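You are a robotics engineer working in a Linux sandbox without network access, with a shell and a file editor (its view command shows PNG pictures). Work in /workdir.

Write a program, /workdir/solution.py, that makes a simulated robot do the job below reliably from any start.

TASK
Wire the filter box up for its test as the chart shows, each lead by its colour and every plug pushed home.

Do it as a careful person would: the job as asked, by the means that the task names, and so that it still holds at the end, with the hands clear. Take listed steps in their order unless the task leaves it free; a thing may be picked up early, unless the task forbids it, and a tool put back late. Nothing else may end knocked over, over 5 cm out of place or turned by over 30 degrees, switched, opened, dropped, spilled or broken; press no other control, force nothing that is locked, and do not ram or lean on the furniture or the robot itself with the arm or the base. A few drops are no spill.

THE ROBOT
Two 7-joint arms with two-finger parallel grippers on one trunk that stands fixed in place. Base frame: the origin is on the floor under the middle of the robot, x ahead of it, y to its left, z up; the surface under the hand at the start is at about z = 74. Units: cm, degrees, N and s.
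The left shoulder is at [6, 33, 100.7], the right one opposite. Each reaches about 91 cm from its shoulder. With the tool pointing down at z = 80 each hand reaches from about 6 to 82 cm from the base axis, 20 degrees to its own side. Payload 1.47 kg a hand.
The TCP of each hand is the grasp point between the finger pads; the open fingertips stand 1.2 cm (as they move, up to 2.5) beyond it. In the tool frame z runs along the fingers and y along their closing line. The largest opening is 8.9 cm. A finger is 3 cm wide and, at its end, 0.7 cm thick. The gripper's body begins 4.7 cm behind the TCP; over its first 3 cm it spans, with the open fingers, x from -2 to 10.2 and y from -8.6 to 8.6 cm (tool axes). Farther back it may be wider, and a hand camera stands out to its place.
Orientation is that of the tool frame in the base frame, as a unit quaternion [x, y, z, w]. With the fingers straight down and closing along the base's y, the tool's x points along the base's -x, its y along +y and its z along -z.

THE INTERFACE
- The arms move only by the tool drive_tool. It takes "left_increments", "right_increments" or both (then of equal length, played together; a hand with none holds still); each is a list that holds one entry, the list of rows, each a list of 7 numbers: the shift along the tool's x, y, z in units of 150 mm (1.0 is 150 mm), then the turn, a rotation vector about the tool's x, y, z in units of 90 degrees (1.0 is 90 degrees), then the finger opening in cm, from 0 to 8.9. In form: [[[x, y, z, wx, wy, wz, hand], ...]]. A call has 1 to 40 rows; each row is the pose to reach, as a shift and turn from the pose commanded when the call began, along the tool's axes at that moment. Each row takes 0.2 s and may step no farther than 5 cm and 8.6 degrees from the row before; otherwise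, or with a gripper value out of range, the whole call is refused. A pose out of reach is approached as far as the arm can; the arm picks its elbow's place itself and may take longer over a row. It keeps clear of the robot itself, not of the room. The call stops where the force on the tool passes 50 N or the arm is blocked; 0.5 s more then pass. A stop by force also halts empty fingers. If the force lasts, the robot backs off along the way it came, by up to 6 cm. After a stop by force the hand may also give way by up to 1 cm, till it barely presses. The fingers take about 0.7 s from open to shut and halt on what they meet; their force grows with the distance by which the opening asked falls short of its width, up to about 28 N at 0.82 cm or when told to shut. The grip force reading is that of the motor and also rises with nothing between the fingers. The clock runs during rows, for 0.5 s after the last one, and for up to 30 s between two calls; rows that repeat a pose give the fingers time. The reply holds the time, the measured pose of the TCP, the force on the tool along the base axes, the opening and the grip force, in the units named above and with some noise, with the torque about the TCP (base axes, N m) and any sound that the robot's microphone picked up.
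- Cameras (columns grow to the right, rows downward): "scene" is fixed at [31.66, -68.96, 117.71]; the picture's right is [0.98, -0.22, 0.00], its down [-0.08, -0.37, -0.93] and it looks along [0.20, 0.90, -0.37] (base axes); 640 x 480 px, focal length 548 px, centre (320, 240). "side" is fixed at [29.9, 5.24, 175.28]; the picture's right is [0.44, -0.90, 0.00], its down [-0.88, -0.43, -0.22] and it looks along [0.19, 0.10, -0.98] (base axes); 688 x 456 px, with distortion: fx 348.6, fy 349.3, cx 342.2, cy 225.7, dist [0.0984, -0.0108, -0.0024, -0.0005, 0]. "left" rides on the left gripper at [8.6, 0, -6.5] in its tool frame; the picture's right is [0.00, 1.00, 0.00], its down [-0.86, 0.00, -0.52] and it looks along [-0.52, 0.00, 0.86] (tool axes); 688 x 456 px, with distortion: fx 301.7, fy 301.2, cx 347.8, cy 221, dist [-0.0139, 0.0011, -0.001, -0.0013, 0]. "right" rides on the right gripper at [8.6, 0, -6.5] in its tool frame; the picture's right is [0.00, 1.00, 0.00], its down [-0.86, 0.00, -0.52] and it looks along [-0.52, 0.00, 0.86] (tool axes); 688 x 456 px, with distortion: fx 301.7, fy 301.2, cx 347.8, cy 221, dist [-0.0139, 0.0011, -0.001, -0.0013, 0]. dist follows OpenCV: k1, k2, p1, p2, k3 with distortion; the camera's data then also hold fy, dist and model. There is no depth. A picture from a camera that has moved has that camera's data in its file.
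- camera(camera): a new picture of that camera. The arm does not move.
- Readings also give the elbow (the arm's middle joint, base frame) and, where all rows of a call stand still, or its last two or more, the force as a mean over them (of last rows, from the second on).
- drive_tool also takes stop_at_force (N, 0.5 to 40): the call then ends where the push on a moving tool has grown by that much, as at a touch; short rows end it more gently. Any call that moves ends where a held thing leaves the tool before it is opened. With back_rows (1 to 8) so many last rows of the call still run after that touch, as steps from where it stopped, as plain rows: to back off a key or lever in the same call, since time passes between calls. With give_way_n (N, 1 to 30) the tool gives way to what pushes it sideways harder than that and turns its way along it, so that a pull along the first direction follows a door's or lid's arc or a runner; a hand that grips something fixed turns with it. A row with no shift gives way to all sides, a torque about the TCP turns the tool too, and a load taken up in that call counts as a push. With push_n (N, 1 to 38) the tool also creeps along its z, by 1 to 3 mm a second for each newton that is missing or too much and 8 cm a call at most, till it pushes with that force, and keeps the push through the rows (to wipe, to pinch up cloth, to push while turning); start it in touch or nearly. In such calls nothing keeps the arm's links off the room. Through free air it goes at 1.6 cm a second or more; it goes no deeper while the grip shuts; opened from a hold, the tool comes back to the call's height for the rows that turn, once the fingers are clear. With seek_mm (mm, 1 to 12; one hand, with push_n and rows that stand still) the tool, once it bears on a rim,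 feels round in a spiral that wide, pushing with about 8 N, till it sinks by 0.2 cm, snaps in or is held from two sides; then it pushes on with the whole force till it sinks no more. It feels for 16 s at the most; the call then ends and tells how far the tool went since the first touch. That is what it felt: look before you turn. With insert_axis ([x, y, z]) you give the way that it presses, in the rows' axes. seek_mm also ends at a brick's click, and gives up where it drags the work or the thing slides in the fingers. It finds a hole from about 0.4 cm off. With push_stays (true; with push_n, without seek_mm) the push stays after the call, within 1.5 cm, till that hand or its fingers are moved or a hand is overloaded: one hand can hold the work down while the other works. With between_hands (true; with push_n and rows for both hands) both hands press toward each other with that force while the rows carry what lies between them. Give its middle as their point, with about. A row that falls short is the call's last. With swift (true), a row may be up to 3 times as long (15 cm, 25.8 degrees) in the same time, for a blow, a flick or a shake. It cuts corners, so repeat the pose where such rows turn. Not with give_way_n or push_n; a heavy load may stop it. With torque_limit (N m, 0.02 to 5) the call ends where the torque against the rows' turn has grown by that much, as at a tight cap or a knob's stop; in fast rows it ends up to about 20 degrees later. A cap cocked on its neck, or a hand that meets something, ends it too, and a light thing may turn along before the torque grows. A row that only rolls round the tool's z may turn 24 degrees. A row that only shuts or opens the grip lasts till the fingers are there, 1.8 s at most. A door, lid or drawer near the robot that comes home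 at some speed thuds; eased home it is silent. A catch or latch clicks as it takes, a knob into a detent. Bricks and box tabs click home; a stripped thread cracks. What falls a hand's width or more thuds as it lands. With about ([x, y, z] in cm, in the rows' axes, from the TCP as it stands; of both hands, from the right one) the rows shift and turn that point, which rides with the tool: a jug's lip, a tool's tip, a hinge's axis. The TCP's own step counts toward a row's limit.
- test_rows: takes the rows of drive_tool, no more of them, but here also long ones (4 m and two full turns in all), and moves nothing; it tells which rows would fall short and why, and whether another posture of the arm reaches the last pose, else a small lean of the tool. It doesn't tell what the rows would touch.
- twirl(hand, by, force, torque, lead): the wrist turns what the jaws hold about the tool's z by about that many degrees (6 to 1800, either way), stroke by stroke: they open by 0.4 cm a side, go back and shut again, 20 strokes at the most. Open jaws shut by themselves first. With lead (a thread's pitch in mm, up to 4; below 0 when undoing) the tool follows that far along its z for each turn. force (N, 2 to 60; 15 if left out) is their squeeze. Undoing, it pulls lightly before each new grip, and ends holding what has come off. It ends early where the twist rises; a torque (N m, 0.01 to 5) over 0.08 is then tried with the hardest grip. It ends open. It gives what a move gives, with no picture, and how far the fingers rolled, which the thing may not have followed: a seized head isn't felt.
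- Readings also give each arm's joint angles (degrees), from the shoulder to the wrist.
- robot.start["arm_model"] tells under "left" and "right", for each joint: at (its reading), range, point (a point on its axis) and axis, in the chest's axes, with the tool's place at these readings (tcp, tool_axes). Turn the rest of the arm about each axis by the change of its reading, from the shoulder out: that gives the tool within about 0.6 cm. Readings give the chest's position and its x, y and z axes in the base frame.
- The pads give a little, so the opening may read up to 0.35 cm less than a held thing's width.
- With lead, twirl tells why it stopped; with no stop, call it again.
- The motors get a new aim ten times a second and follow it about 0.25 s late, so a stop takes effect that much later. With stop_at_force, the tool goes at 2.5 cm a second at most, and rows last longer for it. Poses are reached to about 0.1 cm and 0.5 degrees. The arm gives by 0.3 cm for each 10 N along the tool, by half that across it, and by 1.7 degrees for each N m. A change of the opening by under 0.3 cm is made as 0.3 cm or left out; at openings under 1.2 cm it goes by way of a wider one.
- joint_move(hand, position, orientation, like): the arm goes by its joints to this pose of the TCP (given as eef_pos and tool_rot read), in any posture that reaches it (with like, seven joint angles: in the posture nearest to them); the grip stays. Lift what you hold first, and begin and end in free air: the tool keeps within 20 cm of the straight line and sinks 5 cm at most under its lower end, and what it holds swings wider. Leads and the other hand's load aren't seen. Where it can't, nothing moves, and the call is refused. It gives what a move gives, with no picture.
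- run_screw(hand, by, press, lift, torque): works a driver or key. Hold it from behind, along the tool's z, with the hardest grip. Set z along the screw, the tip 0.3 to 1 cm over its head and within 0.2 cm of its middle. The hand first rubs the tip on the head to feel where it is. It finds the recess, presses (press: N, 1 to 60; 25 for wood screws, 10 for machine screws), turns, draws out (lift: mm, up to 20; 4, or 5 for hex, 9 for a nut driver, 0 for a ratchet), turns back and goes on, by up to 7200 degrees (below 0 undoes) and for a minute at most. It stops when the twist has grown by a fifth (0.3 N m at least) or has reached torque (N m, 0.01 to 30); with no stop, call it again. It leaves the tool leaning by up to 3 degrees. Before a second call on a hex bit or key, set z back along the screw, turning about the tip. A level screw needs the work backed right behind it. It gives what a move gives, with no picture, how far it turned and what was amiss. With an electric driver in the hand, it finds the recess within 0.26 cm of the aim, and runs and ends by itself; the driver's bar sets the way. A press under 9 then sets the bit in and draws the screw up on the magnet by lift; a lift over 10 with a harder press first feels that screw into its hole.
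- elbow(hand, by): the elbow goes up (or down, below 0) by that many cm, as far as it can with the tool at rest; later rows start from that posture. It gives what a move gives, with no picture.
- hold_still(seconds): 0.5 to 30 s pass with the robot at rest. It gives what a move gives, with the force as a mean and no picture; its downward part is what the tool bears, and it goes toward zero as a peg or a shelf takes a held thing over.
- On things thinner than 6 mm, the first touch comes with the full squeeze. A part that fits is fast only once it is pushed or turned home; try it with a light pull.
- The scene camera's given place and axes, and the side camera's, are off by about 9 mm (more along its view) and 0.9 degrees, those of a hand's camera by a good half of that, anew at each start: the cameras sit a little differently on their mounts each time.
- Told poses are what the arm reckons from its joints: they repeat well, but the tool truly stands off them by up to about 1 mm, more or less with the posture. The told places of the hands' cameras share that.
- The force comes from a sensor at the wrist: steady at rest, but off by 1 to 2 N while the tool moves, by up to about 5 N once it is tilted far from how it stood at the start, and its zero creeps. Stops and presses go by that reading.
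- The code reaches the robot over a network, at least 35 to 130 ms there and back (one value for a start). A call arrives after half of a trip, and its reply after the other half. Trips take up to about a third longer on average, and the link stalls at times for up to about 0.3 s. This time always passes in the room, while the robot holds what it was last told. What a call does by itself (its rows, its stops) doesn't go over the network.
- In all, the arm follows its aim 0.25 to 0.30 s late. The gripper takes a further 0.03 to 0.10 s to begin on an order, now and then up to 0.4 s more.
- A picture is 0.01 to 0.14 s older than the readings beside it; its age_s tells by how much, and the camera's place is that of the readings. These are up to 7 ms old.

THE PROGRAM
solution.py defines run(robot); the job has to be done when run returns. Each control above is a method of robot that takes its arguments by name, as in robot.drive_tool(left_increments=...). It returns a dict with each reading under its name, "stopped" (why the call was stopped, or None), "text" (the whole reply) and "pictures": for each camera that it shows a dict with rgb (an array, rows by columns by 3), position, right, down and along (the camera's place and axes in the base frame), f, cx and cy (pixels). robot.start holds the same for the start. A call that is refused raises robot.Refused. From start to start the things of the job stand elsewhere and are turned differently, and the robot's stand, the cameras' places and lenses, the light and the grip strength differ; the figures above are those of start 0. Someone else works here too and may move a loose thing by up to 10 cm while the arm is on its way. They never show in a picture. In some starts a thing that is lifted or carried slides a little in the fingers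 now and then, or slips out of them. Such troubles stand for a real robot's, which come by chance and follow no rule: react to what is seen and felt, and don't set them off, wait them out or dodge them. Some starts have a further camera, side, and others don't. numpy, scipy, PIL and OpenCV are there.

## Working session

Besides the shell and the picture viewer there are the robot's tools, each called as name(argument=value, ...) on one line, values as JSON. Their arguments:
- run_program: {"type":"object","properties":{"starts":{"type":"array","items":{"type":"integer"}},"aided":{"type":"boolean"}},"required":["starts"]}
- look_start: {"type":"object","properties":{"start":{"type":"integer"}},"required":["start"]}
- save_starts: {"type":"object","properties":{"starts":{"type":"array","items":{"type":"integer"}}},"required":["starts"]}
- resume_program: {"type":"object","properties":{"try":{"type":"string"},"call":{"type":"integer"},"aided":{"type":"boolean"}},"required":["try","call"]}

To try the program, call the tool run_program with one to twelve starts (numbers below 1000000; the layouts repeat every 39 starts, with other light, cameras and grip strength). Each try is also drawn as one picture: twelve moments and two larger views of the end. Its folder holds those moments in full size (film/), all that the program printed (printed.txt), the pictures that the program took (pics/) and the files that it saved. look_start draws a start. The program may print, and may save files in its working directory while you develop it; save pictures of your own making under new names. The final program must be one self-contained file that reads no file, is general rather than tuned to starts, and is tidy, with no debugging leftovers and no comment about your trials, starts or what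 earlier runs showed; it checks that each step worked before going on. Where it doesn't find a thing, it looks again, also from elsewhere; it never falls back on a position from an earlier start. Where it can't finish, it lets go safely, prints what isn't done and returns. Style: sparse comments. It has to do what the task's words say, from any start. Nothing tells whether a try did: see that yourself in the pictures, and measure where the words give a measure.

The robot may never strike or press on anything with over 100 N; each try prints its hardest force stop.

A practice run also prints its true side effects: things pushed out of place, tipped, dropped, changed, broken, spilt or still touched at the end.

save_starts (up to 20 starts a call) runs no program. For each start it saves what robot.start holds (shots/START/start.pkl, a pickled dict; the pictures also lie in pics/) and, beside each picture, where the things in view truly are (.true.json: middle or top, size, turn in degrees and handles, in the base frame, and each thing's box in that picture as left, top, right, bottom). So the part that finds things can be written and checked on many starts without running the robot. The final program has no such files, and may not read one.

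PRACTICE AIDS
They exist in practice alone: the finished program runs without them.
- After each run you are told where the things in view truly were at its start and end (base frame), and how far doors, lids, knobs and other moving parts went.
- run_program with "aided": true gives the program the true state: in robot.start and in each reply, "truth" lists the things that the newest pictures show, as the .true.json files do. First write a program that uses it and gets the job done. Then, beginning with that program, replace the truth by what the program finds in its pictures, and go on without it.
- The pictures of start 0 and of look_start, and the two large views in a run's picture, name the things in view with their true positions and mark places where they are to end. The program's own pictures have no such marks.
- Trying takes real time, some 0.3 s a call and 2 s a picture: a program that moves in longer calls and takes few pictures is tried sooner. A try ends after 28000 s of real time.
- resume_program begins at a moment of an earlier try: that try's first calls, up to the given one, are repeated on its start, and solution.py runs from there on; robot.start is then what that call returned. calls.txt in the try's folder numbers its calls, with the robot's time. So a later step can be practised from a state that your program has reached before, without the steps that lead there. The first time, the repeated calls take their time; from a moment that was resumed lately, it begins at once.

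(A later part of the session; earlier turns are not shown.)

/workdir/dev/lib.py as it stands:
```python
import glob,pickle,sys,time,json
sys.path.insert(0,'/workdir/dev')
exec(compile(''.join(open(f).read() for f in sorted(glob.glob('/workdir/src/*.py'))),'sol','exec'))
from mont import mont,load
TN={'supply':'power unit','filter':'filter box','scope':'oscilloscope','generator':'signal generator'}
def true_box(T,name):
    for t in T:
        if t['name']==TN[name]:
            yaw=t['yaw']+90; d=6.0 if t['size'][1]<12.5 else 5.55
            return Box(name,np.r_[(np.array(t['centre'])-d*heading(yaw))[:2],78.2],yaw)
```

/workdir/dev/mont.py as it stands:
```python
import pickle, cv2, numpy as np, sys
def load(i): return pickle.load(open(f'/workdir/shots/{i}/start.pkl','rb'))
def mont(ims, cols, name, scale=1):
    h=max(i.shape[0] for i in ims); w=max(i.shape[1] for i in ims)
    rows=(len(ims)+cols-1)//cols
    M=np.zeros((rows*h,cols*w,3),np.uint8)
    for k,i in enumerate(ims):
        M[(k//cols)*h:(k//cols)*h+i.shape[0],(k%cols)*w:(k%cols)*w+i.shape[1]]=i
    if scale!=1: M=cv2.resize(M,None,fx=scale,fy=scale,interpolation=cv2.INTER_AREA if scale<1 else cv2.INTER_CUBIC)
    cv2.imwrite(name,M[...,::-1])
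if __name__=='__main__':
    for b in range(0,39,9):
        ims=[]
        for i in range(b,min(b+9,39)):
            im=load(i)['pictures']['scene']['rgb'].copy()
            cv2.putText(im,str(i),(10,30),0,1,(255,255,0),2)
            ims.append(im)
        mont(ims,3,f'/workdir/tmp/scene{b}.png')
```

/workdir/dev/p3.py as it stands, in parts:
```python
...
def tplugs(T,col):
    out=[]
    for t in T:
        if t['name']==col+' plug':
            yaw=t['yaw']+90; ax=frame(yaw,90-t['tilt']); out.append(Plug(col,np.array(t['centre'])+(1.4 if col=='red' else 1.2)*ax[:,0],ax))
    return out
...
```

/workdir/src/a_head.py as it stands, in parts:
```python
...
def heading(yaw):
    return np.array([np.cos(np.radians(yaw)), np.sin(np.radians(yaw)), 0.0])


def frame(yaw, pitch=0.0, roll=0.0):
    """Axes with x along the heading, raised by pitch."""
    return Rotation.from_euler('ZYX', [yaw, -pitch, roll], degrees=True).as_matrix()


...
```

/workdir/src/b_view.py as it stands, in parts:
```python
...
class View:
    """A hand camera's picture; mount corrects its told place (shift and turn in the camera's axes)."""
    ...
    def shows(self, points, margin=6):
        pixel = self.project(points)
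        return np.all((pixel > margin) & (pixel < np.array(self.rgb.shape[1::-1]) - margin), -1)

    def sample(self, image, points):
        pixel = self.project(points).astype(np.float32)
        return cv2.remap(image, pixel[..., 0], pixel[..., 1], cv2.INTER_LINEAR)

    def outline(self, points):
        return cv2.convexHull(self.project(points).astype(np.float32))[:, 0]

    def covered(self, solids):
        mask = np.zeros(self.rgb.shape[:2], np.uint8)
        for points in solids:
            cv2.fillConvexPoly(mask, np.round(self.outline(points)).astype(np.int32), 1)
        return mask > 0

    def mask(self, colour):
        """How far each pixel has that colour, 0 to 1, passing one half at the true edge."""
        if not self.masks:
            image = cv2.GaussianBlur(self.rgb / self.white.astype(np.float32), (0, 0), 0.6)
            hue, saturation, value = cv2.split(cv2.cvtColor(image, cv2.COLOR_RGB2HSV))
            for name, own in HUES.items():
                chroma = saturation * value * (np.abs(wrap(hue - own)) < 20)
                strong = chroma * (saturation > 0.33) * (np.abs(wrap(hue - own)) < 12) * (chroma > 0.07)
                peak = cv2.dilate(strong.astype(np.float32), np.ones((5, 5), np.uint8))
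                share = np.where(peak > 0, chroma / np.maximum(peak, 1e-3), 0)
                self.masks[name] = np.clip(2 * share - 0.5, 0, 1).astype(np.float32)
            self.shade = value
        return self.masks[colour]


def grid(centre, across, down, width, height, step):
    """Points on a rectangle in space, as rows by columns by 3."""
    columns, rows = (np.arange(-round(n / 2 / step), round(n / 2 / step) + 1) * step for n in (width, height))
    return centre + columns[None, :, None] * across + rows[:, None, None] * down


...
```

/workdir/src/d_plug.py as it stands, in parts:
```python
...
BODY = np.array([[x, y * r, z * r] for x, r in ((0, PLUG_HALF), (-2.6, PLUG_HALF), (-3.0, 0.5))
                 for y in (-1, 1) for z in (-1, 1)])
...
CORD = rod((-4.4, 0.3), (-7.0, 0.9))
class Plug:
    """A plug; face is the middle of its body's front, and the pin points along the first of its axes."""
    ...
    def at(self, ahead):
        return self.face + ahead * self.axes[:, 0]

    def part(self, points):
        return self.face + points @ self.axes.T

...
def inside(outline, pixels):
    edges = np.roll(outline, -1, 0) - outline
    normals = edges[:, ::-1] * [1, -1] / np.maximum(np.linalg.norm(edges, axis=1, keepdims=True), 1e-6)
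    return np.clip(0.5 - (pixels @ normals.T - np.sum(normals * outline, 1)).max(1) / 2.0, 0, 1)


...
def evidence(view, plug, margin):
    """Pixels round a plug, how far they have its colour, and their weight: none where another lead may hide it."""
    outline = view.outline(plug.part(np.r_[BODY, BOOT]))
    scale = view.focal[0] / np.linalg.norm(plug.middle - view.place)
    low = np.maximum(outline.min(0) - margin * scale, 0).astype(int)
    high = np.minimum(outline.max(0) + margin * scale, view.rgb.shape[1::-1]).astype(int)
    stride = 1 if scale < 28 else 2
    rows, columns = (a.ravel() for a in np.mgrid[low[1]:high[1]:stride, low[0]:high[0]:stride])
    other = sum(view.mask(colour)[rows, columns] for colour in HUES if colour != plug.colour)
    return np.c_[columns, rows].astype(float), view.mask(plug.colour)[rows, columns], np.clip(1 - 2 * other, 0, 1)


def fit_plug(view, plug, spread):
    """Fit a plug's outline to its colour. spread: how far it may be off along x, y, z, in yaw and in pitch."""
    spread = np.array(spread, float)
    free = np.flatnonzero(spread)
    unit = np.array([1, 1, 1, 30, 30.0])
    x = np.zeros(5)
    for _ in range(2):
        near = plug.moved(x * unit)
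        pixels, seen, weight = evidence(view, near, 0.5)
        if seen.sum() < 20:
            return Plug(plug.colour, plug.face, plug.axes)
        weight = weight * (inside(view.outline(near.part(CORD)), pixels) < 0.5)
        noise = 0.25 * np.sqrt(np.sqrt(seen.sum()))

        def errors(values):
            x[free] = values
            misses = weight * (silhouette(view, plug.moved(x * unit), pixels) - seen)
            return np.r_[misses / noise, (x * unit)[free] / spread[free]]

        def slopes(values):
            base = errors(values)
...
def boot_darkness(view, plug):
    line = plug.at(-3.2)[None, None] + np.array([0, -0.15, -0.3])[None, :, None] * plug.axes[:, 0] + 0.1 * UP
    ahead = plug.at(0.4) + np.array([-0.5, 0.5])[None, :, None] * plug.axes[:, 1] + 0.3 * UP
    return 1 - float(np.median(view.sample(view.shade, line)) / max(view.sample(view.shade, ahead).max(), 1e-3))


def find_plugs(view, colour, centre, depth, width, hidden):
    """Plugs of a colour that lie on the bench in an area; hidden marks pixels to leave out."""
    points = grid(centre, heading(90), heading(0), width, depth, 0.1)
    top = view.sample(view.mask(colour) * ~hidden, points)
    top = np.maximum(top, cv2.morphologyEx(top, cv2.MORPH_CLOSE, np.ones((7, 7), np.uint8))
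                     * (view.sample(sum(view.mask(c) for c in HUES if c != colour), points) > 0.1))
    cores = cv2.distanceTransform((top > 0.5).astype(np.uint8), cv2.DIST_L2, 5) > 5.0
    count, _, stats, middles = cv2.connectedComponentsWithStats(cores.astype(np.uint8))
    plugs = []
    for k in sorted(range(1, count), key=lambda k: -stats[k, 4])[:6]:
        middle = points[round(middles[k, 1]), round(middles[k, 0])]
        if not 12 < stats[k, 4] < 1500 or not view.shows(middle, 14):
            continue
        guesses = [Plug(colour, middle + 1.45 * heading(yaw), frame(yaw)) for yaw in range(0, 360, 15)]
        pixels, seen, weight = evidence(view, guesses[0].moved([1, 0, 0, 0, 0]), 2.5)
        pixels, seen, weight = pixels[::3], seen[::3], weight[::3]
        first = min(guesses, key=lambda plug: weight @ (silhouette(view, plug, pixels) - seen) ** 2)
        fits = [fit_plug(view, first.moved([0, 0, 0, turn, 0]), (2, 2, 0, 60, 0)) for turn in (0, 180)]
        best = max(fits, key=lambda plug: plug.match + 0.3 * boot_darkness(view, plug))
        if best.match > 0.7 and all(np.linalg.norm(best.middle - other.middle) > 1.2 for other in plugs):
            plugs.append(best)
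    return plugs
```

View /workdir/tmp/v.png

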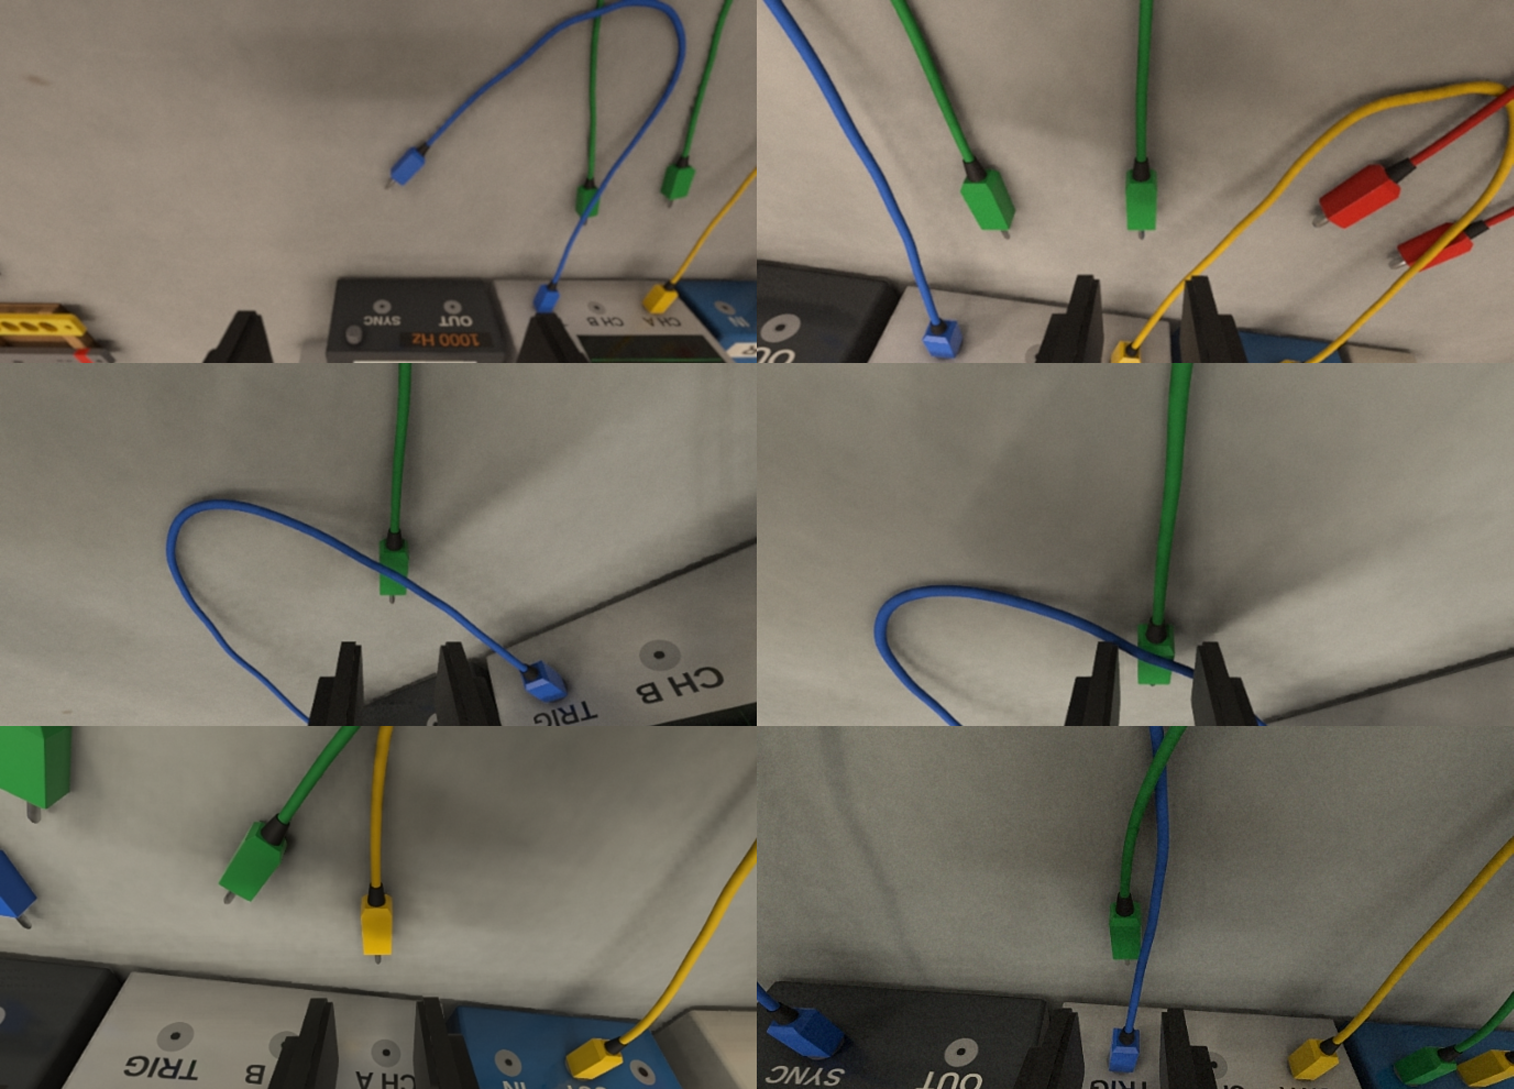

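```bash
cd /workdir; python - <<'E'
s=open('src/d_plug.py').read()
a=s.index("    points = grid(centre, heading(90), heading(0), width, depth, 0.1)"); b=s.index("        guesses = [Plug")
s=s[:a]+'''    points = grid(centre, heading(90), heading(0), width, depth, 0.1)
    own, other = (cv2.GaussianBlur(view.sample(mask * ~hidden, points), (0, 0), 5.5)
                  for mask in (view.mask(colour), view.others(colour)))
    dense = cv2.GaussianBlur((own + 0.7 * other) * np.minimum(own / 0.35, 1), (0, 0), 3)
    peaks = np.argwhere((dense == cv2.dilate(dense, np.ones((15, 15), np.uint8))) & (dense > 0.55))
    plugs = []
    for row, column in sorted(peaks, key=lambda peak: -dense[tuple(peak)])[:6]:
        middle = points[row, column]
        if not view.shows(middle, 14) or any(np.linalg.norm(middle - plug.middle) < 1.6 for plug in plugs):
            continue
'''+s[b:]
s=s.replace("""    other = sum(view.mask(colour)[rows, columns] for colour in HUES if colour != plug.colour)
    return np.c_[columns, rows].astype(float), view.mask(plug.colour)[rows, columns], np.clip(1 - 2 * other, 0, 1)
""","""    weight = np.clip(1 - 2 * view.others(plug.colour)[rows, columns], 0, 1)
    return np.c_[columns, rows].astype(float), view.mask(plug.colour)[rows, columns], weight
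""")
s=s.replace("""        if best.match > 0.7 and all(np.linalg.norm(best.middle - other.middle) > 1.2 for other in plugs):
""","""        whole = view.shows(best.part(BODY), 2).all()
        if best.match > 0.75 and whole and all(np.linalg.norm(best.middle - plug.middle) > 1.2 for plug in plugs):
""")
open('src/d_plug.py','w').write(s)
s=open('src/b_view.py').read()
s=s.replace("""        return self.masks[colour]
""","""        return self.masks[colour]

    def others(self, colour):
        if (colour, 'not') not in self.masks:
            rest = np.max([self.mask(name) for name in HUES if name != colour], 0)
            self.masks[colour, 'not'] = cv2.dilate(rest, np.ones((3, 3), np.uint8))
        return self.masks[colour, 'not']
""")
open('src/b_view.py','w').write(s)
E
cat > dev/p4.py <<'E'
from p3 import *
for r in ('009_start4','009_start27','009_start13'):
    L=pickle.load(open(f'/workdir/runs/{r}/log.pkl','rb'))
    mounts,white,B=pickle.load(open(f'/workdir/tmp/cal_{r}.pkl','rb'))
    for i,p in enumerate(L):
        if not p['tag'].startswith(('shut','look','pre')): continue
        h=p['cam']; col=p['tag'].split()[1]; v=View(p,mounts[h],white[h]); P,R=p[h+'_pose']
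        tip=P+2.45*R[:,2]; a=-R[:,0].copy(); a[2]=0; a/=np.linalg.norm(a); yaw=np.degrees(np.arctan2(a[1],a[0]))
        g=Plug(col,tip+1.9*a,frame(yaw)); T=tplugs(p['truth'],col)
        if not T: continue
        t=min(T,key=lambda t:np.linalg.norm(t.face-g.face)); t0=time.time()
        f=fit_plug(v,g,(.4,.2,.4,0,6))
        if p['tag'].startswith('shut'): print(); print(i,col[0],h[0],end=' ')
        print('| %s p%.0f err %s %.1f m%.2f'%(((t.face-g.face)@g.axes).round(1),t.pitch,((f.at(1.4)-t.at(1.4))@g.axes).round(2),f.pitch-t.pitch,f.match),end='')
E
cd dev; python p3.py | grep -E "MISS|FALSE|m0.7|,-?[0-9]{2,3},m"; python p4.py
```

```text
14 above y 2.1s y:-0.18,0.25,-1,m0.89 y:-0.18,0.17,0,m0.92 g:MISS[ 32. 113.]
21 above y 4.1s r:MISS[646.  51.] y:-0.17,0.12,0,m0.92 g:-0.02,0.15,1,m0.90 g:-0.07,0.18,1,m0.91
20 find ye 1.0s r:-2.94,0.44,163,m0.83 r:-0.08,0.06,1,m0.91 y:-0.03,-0.04,-1,m0.85 g:0.04,0.02,-0,m0.84 g:0.08,0.04,1,m0.86 b:0.08,0.11,0,m0.89 b:0.02,0.08,-0,m0.88
14 above y 2.5s r:0.26,-0.05,0,m0.94 y:0.09,-0.07,-0,m0.90 y:0.13,-0.05,1,m0.93 g:0.14,-0.12,-1,m0.91 b:MISS[ 35. 202.]
21 above y 1.6s y:-0.02,-0.06,0,m0.93 g:0.04,-0.07,-0,m0.90 g:MISS[132. 225.] b:0.09,0.05,2,m0.92 b:0.06,-0.10,-1,m0.91

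16 y l | [-0.1  0.1 -0.1] p-0 err [-0.24  0.01  0.09] -1.6 m0.82| [-0.1  0.1 -0.1] p0 err [-0.15  0.01  0.4 ] 3.0 m0.83| [-0.1  0.1 -0.1] p0 err [-0.01  0.04  0.14] 0.2 m0.81
23 y r | [ 0.  -0.  -0.1] p-0 err [-0.13  0.13  0.02] -0.5 m0.78| [ 0.   0.  -0.1] p0 err [-0.04  0.11  0.07] 0.1 m0.80| [-0.  -0.1 -0. ] p0 err [0.06 0.16 0.  ] 0.6 m0.78
30 b r | [-0.  0. -0.] p-0 err [ 0.27  0.11 -0.07] 0.5 m0.88| [ 0.   0.1 -0. ] p0 err [ 0.12  0.05 -0.03] 0.4 m0.88| [-0.1  0.   0. ] p0 err [ 0.26  0.12 -0.06] 1.2 m0.87
37 b r | [ 0.   0.1 -0.1] p-0 err [ 0.16  0.05 -0.04] -0.4 m0.87| [-0.  0. -0.] p0 err [0.07 0.14 0.01] 0.2 m0.83| [ 0.   0.  -0.1] p0 err [0.13 0.13 0.06] 0.5 m0.83
44 g l | [-0.1  0.1 -0.1] p0 err [0.04 0.05 0.03] -0.6 m0.90| [-0.   0.1 -0. ] p-1 err [0.11 0.09 0.36] 6.0 m0.85| [ 0.   0.1 -0.1] p0 err [ 0.12  0.02 -0.01] 0.9 m0.83
51 g r | [ 0.   0.1 -0.1] p-0 err [ 0.5   0.08 -0.14] 0.9 m0.83| [-0.   0.  -0.1] p-0 err [ 0.26  0.15 -0.02] 0.6 m0.87| [ 0.1 -0.  -0.1] p-0 err [ 0.3   0.18 -0.06] 0.8 m0.86
58 r l | [ 0.1  0.  -0.1] p-0 err [-0.39  0.14  0.13] -1.8 m0.82| [ 0.  -0.  -0.1] p-0 err [-0.19  0.17  0.12] -1.3 m0.80| [ 0.  -0.  -0.1] p-0 err [-0.14  0.16  0.07] -0.5 m0.79
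65 r l | [ 0.   0.  -0.1] p1 err [-0.63  0.12  0.09] -5.0 m0.81| [ 0.1 -0.   0. ] p1 err [-0.36  0.14 -0.03] -4.1 m0.85| [ 0.   0.1 -0. ] p1 err [-0.19  0.09  0.06] -3.0 m0.83
16 y l | [-0.1 -0.  -0.2] p-1 err [-0.17  0.01  0.11] -0.4 m0.83| [-0.1  0.  -0.2] p-1 err [-0.09 -0.01  0.55] 5.7 m0.85| [-0.1  0.  -0.2] p0 err [ 0.05 -0.04  0.14] 0.4 m0.83
23 y l | [ 0.  -0.  -0.1] p0 err [-0.21  0.01  0.08] -1.8 m0.81| [ 0. -0. -0.] p0 err [-0.05  0.01  0.03] -1.2 m0.80| [ 0.  -0.  -0.1] p0 err [-0.07  0.03  0.01] -1.0 m0.80
30 b r | [-0.1  0.   0. ] p-0 err [ 0.43  0.04 -0.1 ] 0.3 m0.81| [-0.   0.  -0.1] p0 err [ 0.46  0.04 -0.04] 0.3 m0.83| [-0.  -0.1 -0. ] p0 err [ 0.48  0.09 -0.13] 0.7 m0.84
37 b r | [-0.   0.1 -0.1] p-0 err [ 0.41 -0.01 -0.01] 0.4 m0.81| [ 0.  -0.  -0.1] p0 err [0.28 0.11 0.02] 0.5 m0.77| [-0.1  0.1 -0. ] p0 err [ 0.4  -0.01 -0.03] 0.7 m0.79
44 g l | [-0.  -0.1 -0. ] p2 err [ 0.13  0.02 -0.18] -4.3 m0.84| [-0.1 -0.  -0. ] p-0 err [-0.17  0.06 -0.01] -2.0 m0.90| [-0.1 -0.  -0.1] p-0 err [0.01 0.08 0.16] -0.0 m0.87
51 g r | [ 0.3  0.  -1.1] p-0 err [ 4.35  0.48 -1.64] -6.3 m0.00| [-5.6  4.6 -7.1] p-0 err [ 6.09 -3.56  7.15] 0.0 m0.00| [-7.2  5.6 -4.7] p-0 err [ 7.67 -4.55  4.73] 0.0 m0.00
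58 r l | [ 0.1  0.  -0.1] p-0 err [-0.38 -0.04  0.12] -2.2 m0.80| [ 0.1 -0.1 -0. ] p0 err [-0.2   0.06  0.09] -1.7 m0.79| [ 0.1 -0.1 -0.1] p0 err [-0.2  -0.01  0.09] -1.5 m0.79
65 r l | [ 0.   0.  -0.1] p-1 err [-0.2  -0.03  0.16] -0.3 m0.83| [ 0.1 -0.  -0. ] p-1 err [-0.38  0.04  0.14] -0.6 m0.84| [ 0. -0. -0.] p-1 err [-0.12  0.    0.1 ] 0.0 m0.83
16 y l | [-0.  -0.  -0.1] p-0 err [-0.29 -0.04  0.05] -1.0 m0.83| [ 0.  0. -0.] p0 err [-0.18 -0.07 -0.06] -0.9 m0.86| [-0.1  0.1 -0.1] p0 err [-0.05 -0.1   0.06] -0.1 m0.84
23 y l | [ 0.  -0.  -0.1] p-0 err [-0.38 -0.03  0.1 ] -0.6 m0.80| [-0.1 -0.  -0.1] p0 err [-0.07 -0.06  0.06] -0.1 m0.80| [-0.   0.1 -0.1] p0 err [-0.2  -0.08  0.06] 0.1 m0.83
30 b r | [ 0.   0.1 -0.1] p0 err [ 0.16 -0.13  0.02] -0.6 m0.85| [ 0.   0.1 -0. ] p0 err [ 0.3  -0.17 -0.1 ] -0.3 m0.85| [-0.   0.1 -0.1] p0 err [ 0.24 -0.18 -0.  ] -0.6 m0.83
37 b r | [-0.  -0.  -0.1] p0 err [ 0.45 -0.06 -0.04] 0.2 m0.87| [-0.   0.  -0.1] p-1 err [ 0.29 -0.13  0.02] 0.9 m0.83| [ 0.   0.  -0.1] p-1 err [ 0.24 -0.08  0.05] 1.0 m0.81
44 g l | [-0.  -0.  -0.1] p-0 err [ 0.04 -0.    0.02] 0.6 m0.92| [-0.   0.  -0.1] p-1 err [ 0.13 -0.05  0.13] 2.3 m0.79| [-0. -0. -0.] p-1 err [-0.09 -0.01  0.05] 1.9 m0.90
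51 g r | [-0.   0.   0.1] p6 err [ 0.08 -0.09 -0.47] -12.3 m0.76| [-0.1 -0.   0.2] p6 err [ 0.33 -0.08 -0.59] -12.6 m0.86| [-0.1  0.   0. ] p6 err [ 0.22 -0.13 -0.57] -13.9 m0.73
58 r l | [ 0.   0.  -0.1] p-0 err [-0.49 -0.04  0.16] -1.2 m0.84| [ 0.1 -0.  -0. ] p0 err [-0.3  -0.06  0.14] -0.1 m0.83| [ 0.  0. -0.] p0 err [-0.28 -0.09  0.04] -0.2 m0.82
65 r l | [ 0. -0. -0.] p-0 err [-0.39  0.03  0.13] -1.1 m0.84| [ 0. -0. -0.] p-0 err [-0.16 -0.03  0.05] -0.5 m0.84| [-0. -0. -0.] p-0 err [-0.15 -0.03  0.04] -0.1 m0.83
```

```bash
cd /workdir; cat > dev/p5.py <<'E'
from p3 import *
import lib
r='009_start27'
L=pickle.load(open(f'/workdir/runs/{r}/log.pkl','rb'))
mounts,white,B=pickle.load(open(f'/workdir/tmp/cal_{r}.pkl','rb'))
old=lib.fit_plug
def fp(v,p,s):
    f=old(v,p,s); print(p.face.round(1),round(p.yaw),'->',f.face.round(1),round(f.yaw),round(f.match,2),round(boot_darkness(v,f),2)); return f
lib.fit_plug=fp
p=L[20]; v=View(p,mounts[p['cam']],white[p['cam']])
find_plugs(v,'red',np.array([52-15,v.place[1],74.7]),30,60,v.covered([]))
print([(t.face,t.yaw) for t in tplugs(p['truth'],'red')])
cv2.imwrite('/workdir/tmp/v.png',np.hstack([p['rgb'][...,::-1],np.dstack([v.mask('blue'),v.mask('green')+v.mask('yellow'),v.mask('red')+v.mask('yellow')])*255]))
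E
cd dev; python p5.py
```

```text
[43.6 30.4 74.7] -75 -> [44.  29.7 74.7] -48 0.7 -0.27
[42.8 33.3 74.7] 105 -> [41.6 31.2 74.7] 158 0.83 0.35
[44.2 23.5 74.7] 0 -> [44.  23.4 74.7] -2 0.91 0.66
[41.2 23.5 74.7] 180 -> [41.2 23.4 74.7] 180 0.86 0.19
[(array([44.49808135, 30.52672966, 74.7       ]), np.float64(-3.0000000000000004)), (array([44.09808135, 23.32672966, 74.7       ]), np.float64(-3.0000000000000004))][ WARN:0@0.813] global loadsave.cpp:1063 imwrite_ Unsupported depth image for selected encoder is fallbacked to CV_8U.
```

View /workdir/tmp/v.png

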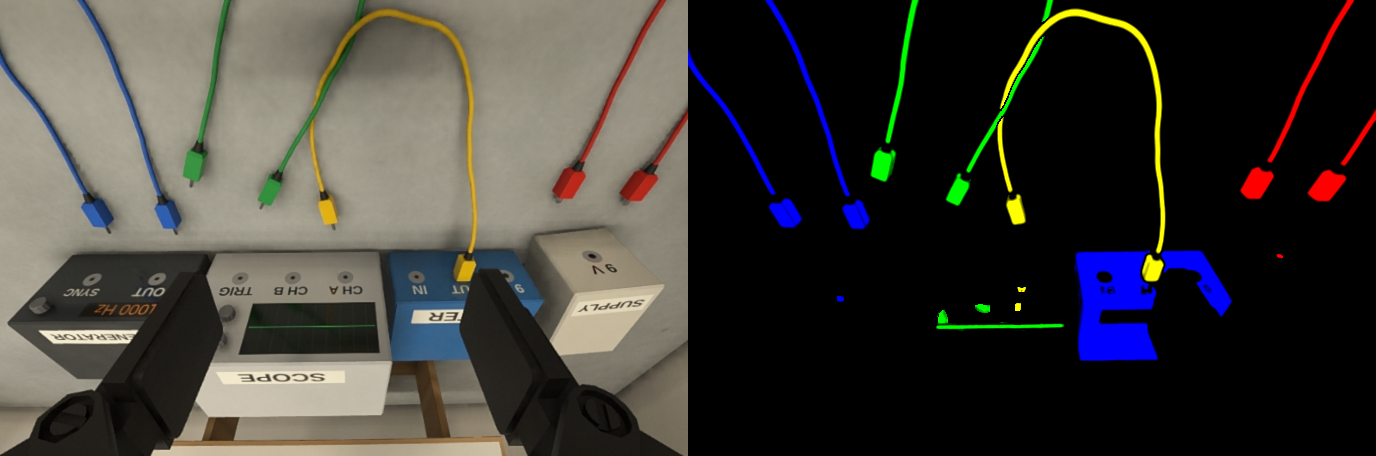

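```bash
cd /workdir; python - <<'E'
s=open('src/d_plug.py').read()
s=s.replace("""    points = grid(centre, heading(90), heading(0), width, depth, 0.1)
    own""","""    points = grid(centre, heading(90), heading(0), width + 4, depth + 4, 0.1)
    own""")
s=s.replace("""    peaks = np.argwhere((dense == cv2.dilate(dense, np.ones((15, 15), np.uint8))) & (dense > 0.55))
""","""    tops = (dense == cv2.dilate(dense, np.ones((15, 15), np.uint8))) & (dense > 0.55)
    peaks = np.argwhere(tops[20:-20, 20:-20]) + 20
""")
s=s.replace("def fit_plug(view, plug, spread):","def fit_plug(view, plug, spread, held=False):")
s=s.replace("""        weight = weight * (inside(view.outline(near.part(CORD)), pixels) < 0.5)
""","""        weight = np.maximum(weight, held) * (inside(view.outline(near.part(CORD)), pixels) < 0.5)
""")
open('src/d_plug.py','w').write(s)
E
sed -i 's/f=fit_plug(v,g,(.4,.2,.4,0,6))/f=fit_plug(v,g,(0,.2,.4,0,6),True)/' dev/p4.py
cd dev; python p4.py | cut -c1-200
```

```text
16 y l | [-0.1  0.1 -0.1] p-0 err [ 0.11  0.01 -0.01] -0.3 m0.81| [-0.1  0.1 -0.1] p0 err [ 0.07  0.02 -0.04] -1.0 m0.83| [-0.1  0.1 -0.1] p0 err [0.14 0.04 0.03] -0.1 m0.82
23 y r | [ 0.  -0.  -0.1] p-0 err [-0.05  0.14 -0.01] -0.3 m0.78| [ 0.   0.  -0.1] p0 err [-0.02  0.11  0.07] 0.2 m0.79| [-0.  -0.1 -0. ] p0 err [0.02 0.16 0.01] 0.5 m0.78
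30 b r | [-0.  0. -0.] p-0 err [0.03 0.1  0.01] -0.2 m0.88| [ 0.   0.1 -0. ] p0 err [-0.02  0.04  0.01] -0.0 m0.87| [-0.1  0.   0. ] p0 err [ 0.1   0.12 -0.01] 0.7 m0.87
37 b r | [ 0.   0.1 -0.1] p-0 err [-0.01  0.04  0.01] -0.9 m0.87| [-0.  0. -0.] p0 err [0.02 0.14 0.03] 0.1 m0.83| [ 0.   0.  -0.1] p0 err [-0.04  0.12  0.11] -0.1 m0.82
44 g l | [-0.1  0.1 -0.1] p0 err [0.06 0.05 0.03] -0.6 m0.90| [-0.   0.1 -0. ] p-1 err [0.04 0.09 0.  ] 0.9 m0.84| [ 0.   0.1 -0.1] p0 err [-0.01  0.02  0.03] 0.4 m0.84
51 g r | [ 0.   0.1 -0.1] p-0 err [-0.02  0.06  0.01] -0.6 m0.81| [-0.   0.  -0.1] p-0 err [0.01 0.14 0.05] -0.2 m0.86| [ 0.1 -0.  -0.1] p-0 err [-0.08  0.17  0.05] -0.4 m0.85
58 r l | [ 0.1  0.  -0.1] p-0 err [-0.05  0.14  0.03] -0.7 m0.81| [ 0.  -0.  -0.1] p-0 err [-0.03  0.17  0.07] -0.8 m0.80| [ 0.  -0.  -0.1] p-0 err [-0.    0.16  0.03] -0.0 m0.79
65 r l | [ 0.   0.  -0.1] p1 err [-0.04  0.12 -0.09] -3.1 m0.78| [ 0.1 -0.   0. ] p1 err [-0.08  0.14 -0.11] -3.4 m0.83| [ 0.   0.1 -0. ] p1 err [-0.01  0.09 -0.  ] -2.6 m0.83
16 y l | [-0.1 -0.  -0.2] p-1 err [0.07 0.01 0.04] 0.4 m0.83| [-0.1  0.  -0.2] p-1 err [ 0.09 -0.    0.02] 0.4 m0.84| [-0.1  0.  -0.2] p0 err [ 0.13 -0.04  0.02] -0.4 m0.84
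23 y l | [ 0.  -0.  -0.1] p0 err [-0.03  0.01  0.02] -1.2 m0.81| [ 0. -0. -0.] p0 err [-0.02  0.01  0.02] -1.1 m0.80| [ 0.  -0.  -0.1] p0 err [-0.    0.02 -0.02] -0.8 m0.80
30 b r | [-0.1  0.   0. ] p-0 err [0.08 0.02 0.01] -0.9 m0.80| [-0.   0.  -0.1] p0 err [0.03 0.02 0.1 ] -1.0 m0.81| [-0.  -0.1 -0. ] p0 err [0.   0.07 0.01] -0.8 m0.83
37 b r | [-0.   0.1 -0.1] p-0 err [ 0.04 -0.03  0.1 ] -0.9 m0.80| [ 0.  -0.  -0.1] p0 err [-0.01  0.09  0.11] -0.5 m0.77| [-0.1  0.1 -0. ] p0 err [ 0.05 -0.03  0.08] -0.4 m0.78
44 g l | [-0.  -0.1 -0. ] p2 err [ 0.03  0.02 -0.14] -4.7 m0.84| [-0.1 -0.  -0. ] p-0 err [ 0.09  0.05 -0.09] -1.4 m0.89| [-0.1 -0.  -0.1] p-0 err [0.12 0.09 0.03] -0.7 m0.87
51 g r | [ 0.3  0.  -1.1] p-0 err [-0.31  0.25  0.36] -10.4 m0.02| [-5.6  4.6 -7.1] p-0 err [ 6.09 -3.56  7.15] 0.0 m0.00| [-7.2  5.6 -4.7] p-0 err [ 7.67 -4.55  4.73] 0.0 m0.00
58 r l | [ 0.1  0.  -0.1] p-0 err [-0.15 -0.04  0.04] -1.4 m0.79| [ 0.1 -0.1 -0. ] p0 err [-0.06  0.06  0.04] -1.2 m0.79| [ 0.1 -0.1 -0.1] p0 err [-0.1  -0.01  0.06] -1.2 m0.79
65 r l | [ 0.   0.  -0.1] p-1 err [-0.02 -0.04  0.11] 0.3 m0.83| [ 0.1 -0.  -0. ] p-1 err [-0.09  0.05  0.07] 0.3 m0.82| [ 0. -0. -0.] p-1 err [-0.02  0.    0.06] 0.4 m0.83
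16 y l | [-0.  -0.  -0.1] p-0 err [ 0.02 -0.04 -0.02] -0.1 m0.82| [ 0.  0. -0.] p0 err [-0.01 -0.07 -0.1 ] -0.6 m0.85| [-0.1  0.1 -0.1] p0 err [ 0.09 -0.1   0.03] 0.3 m0.84
23 y l | [ 0.  -0.  -0.1] p-0 err [-0.01 -0.04 -0.  ] 0.2 m0.80| [-0.1 -0.  -0.1] p0 err [ 0.07 -0.06  0.03] 0.3 m0.80| [-0.   0.1 -0.1] p0 err [ 0.01 -0.08  0.  ] 0.6 m0.83
30 b r | [ 0.   0.1 -0.1] p0 err [-0.01 -0.12  0.08] -1.1 m0.84| [ 0.   0.1 -0. ] p0 err [-0.03 -0.16  0.01] -1.3 m0.83| [-0.   0.1 -0.1] p0 err [ 0.02 -0.17  0.07] -1.3 m0.82
37 b r | [-0.  -0.  -0.1] p0 err [ 0.03 -0.04  0.08] -1.2 m0.84| [-0.   0.  -0.1] p-1 err [ 0.   -0.11  0.1 ] -0.1 m0.82| [ 0.   0.  -0.1] p-1 err [-0.02 -0.06  0.12] 0.2 m0.80
44 g l | [-0.  -0.  -0.1] p-0 err [ 0.01 -0.    0.03] 0.6 m0.92| [-0.   0.  -0.1] p-1 err [ 0.01 -0.05  0.09] 1.1 m0.78| [-0. -0. -0.] p-1 err [ 0.03 -0.01  0.03] 2.3 m0.90
51 g r | [-0.   0.   0.1] p6 err [ 0.03 -0.1  -0.5 ] -13.1 m0.50| [-0.1 -0.   0.2] p6 err [ 0.06 -0.03 -0.59] -13.8 m0.55| [-0.1  0.   0. ] p6 err [ 0.06 -0.09 -0.57] -14.5 m0.47
58 r l | [ 0.   0.  -0.1] p-0 err [-0.   -0.04  0.05] 0.2 m0.83| [ 0.1 -0.  -0. ] p0 err [-0.06 -0.06  0.09] 0.6 m0.83| [ 0.  0. -0.] p0 err [-0.03 -0.09 -0.03] 0.2 m0.82
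65 r l | [ 0. -0. -0.] p-0 err [-0.01  0.02  0.04] -0.1 m0.83| [ 0. -0. -0.] p-0 err [-0.01 -0.03 -0.  ] -0.5 m0.83| [-0. -0. -0.] p-0 err [ 0.01 -0.03  0.  ] 0.3 m0.83
```

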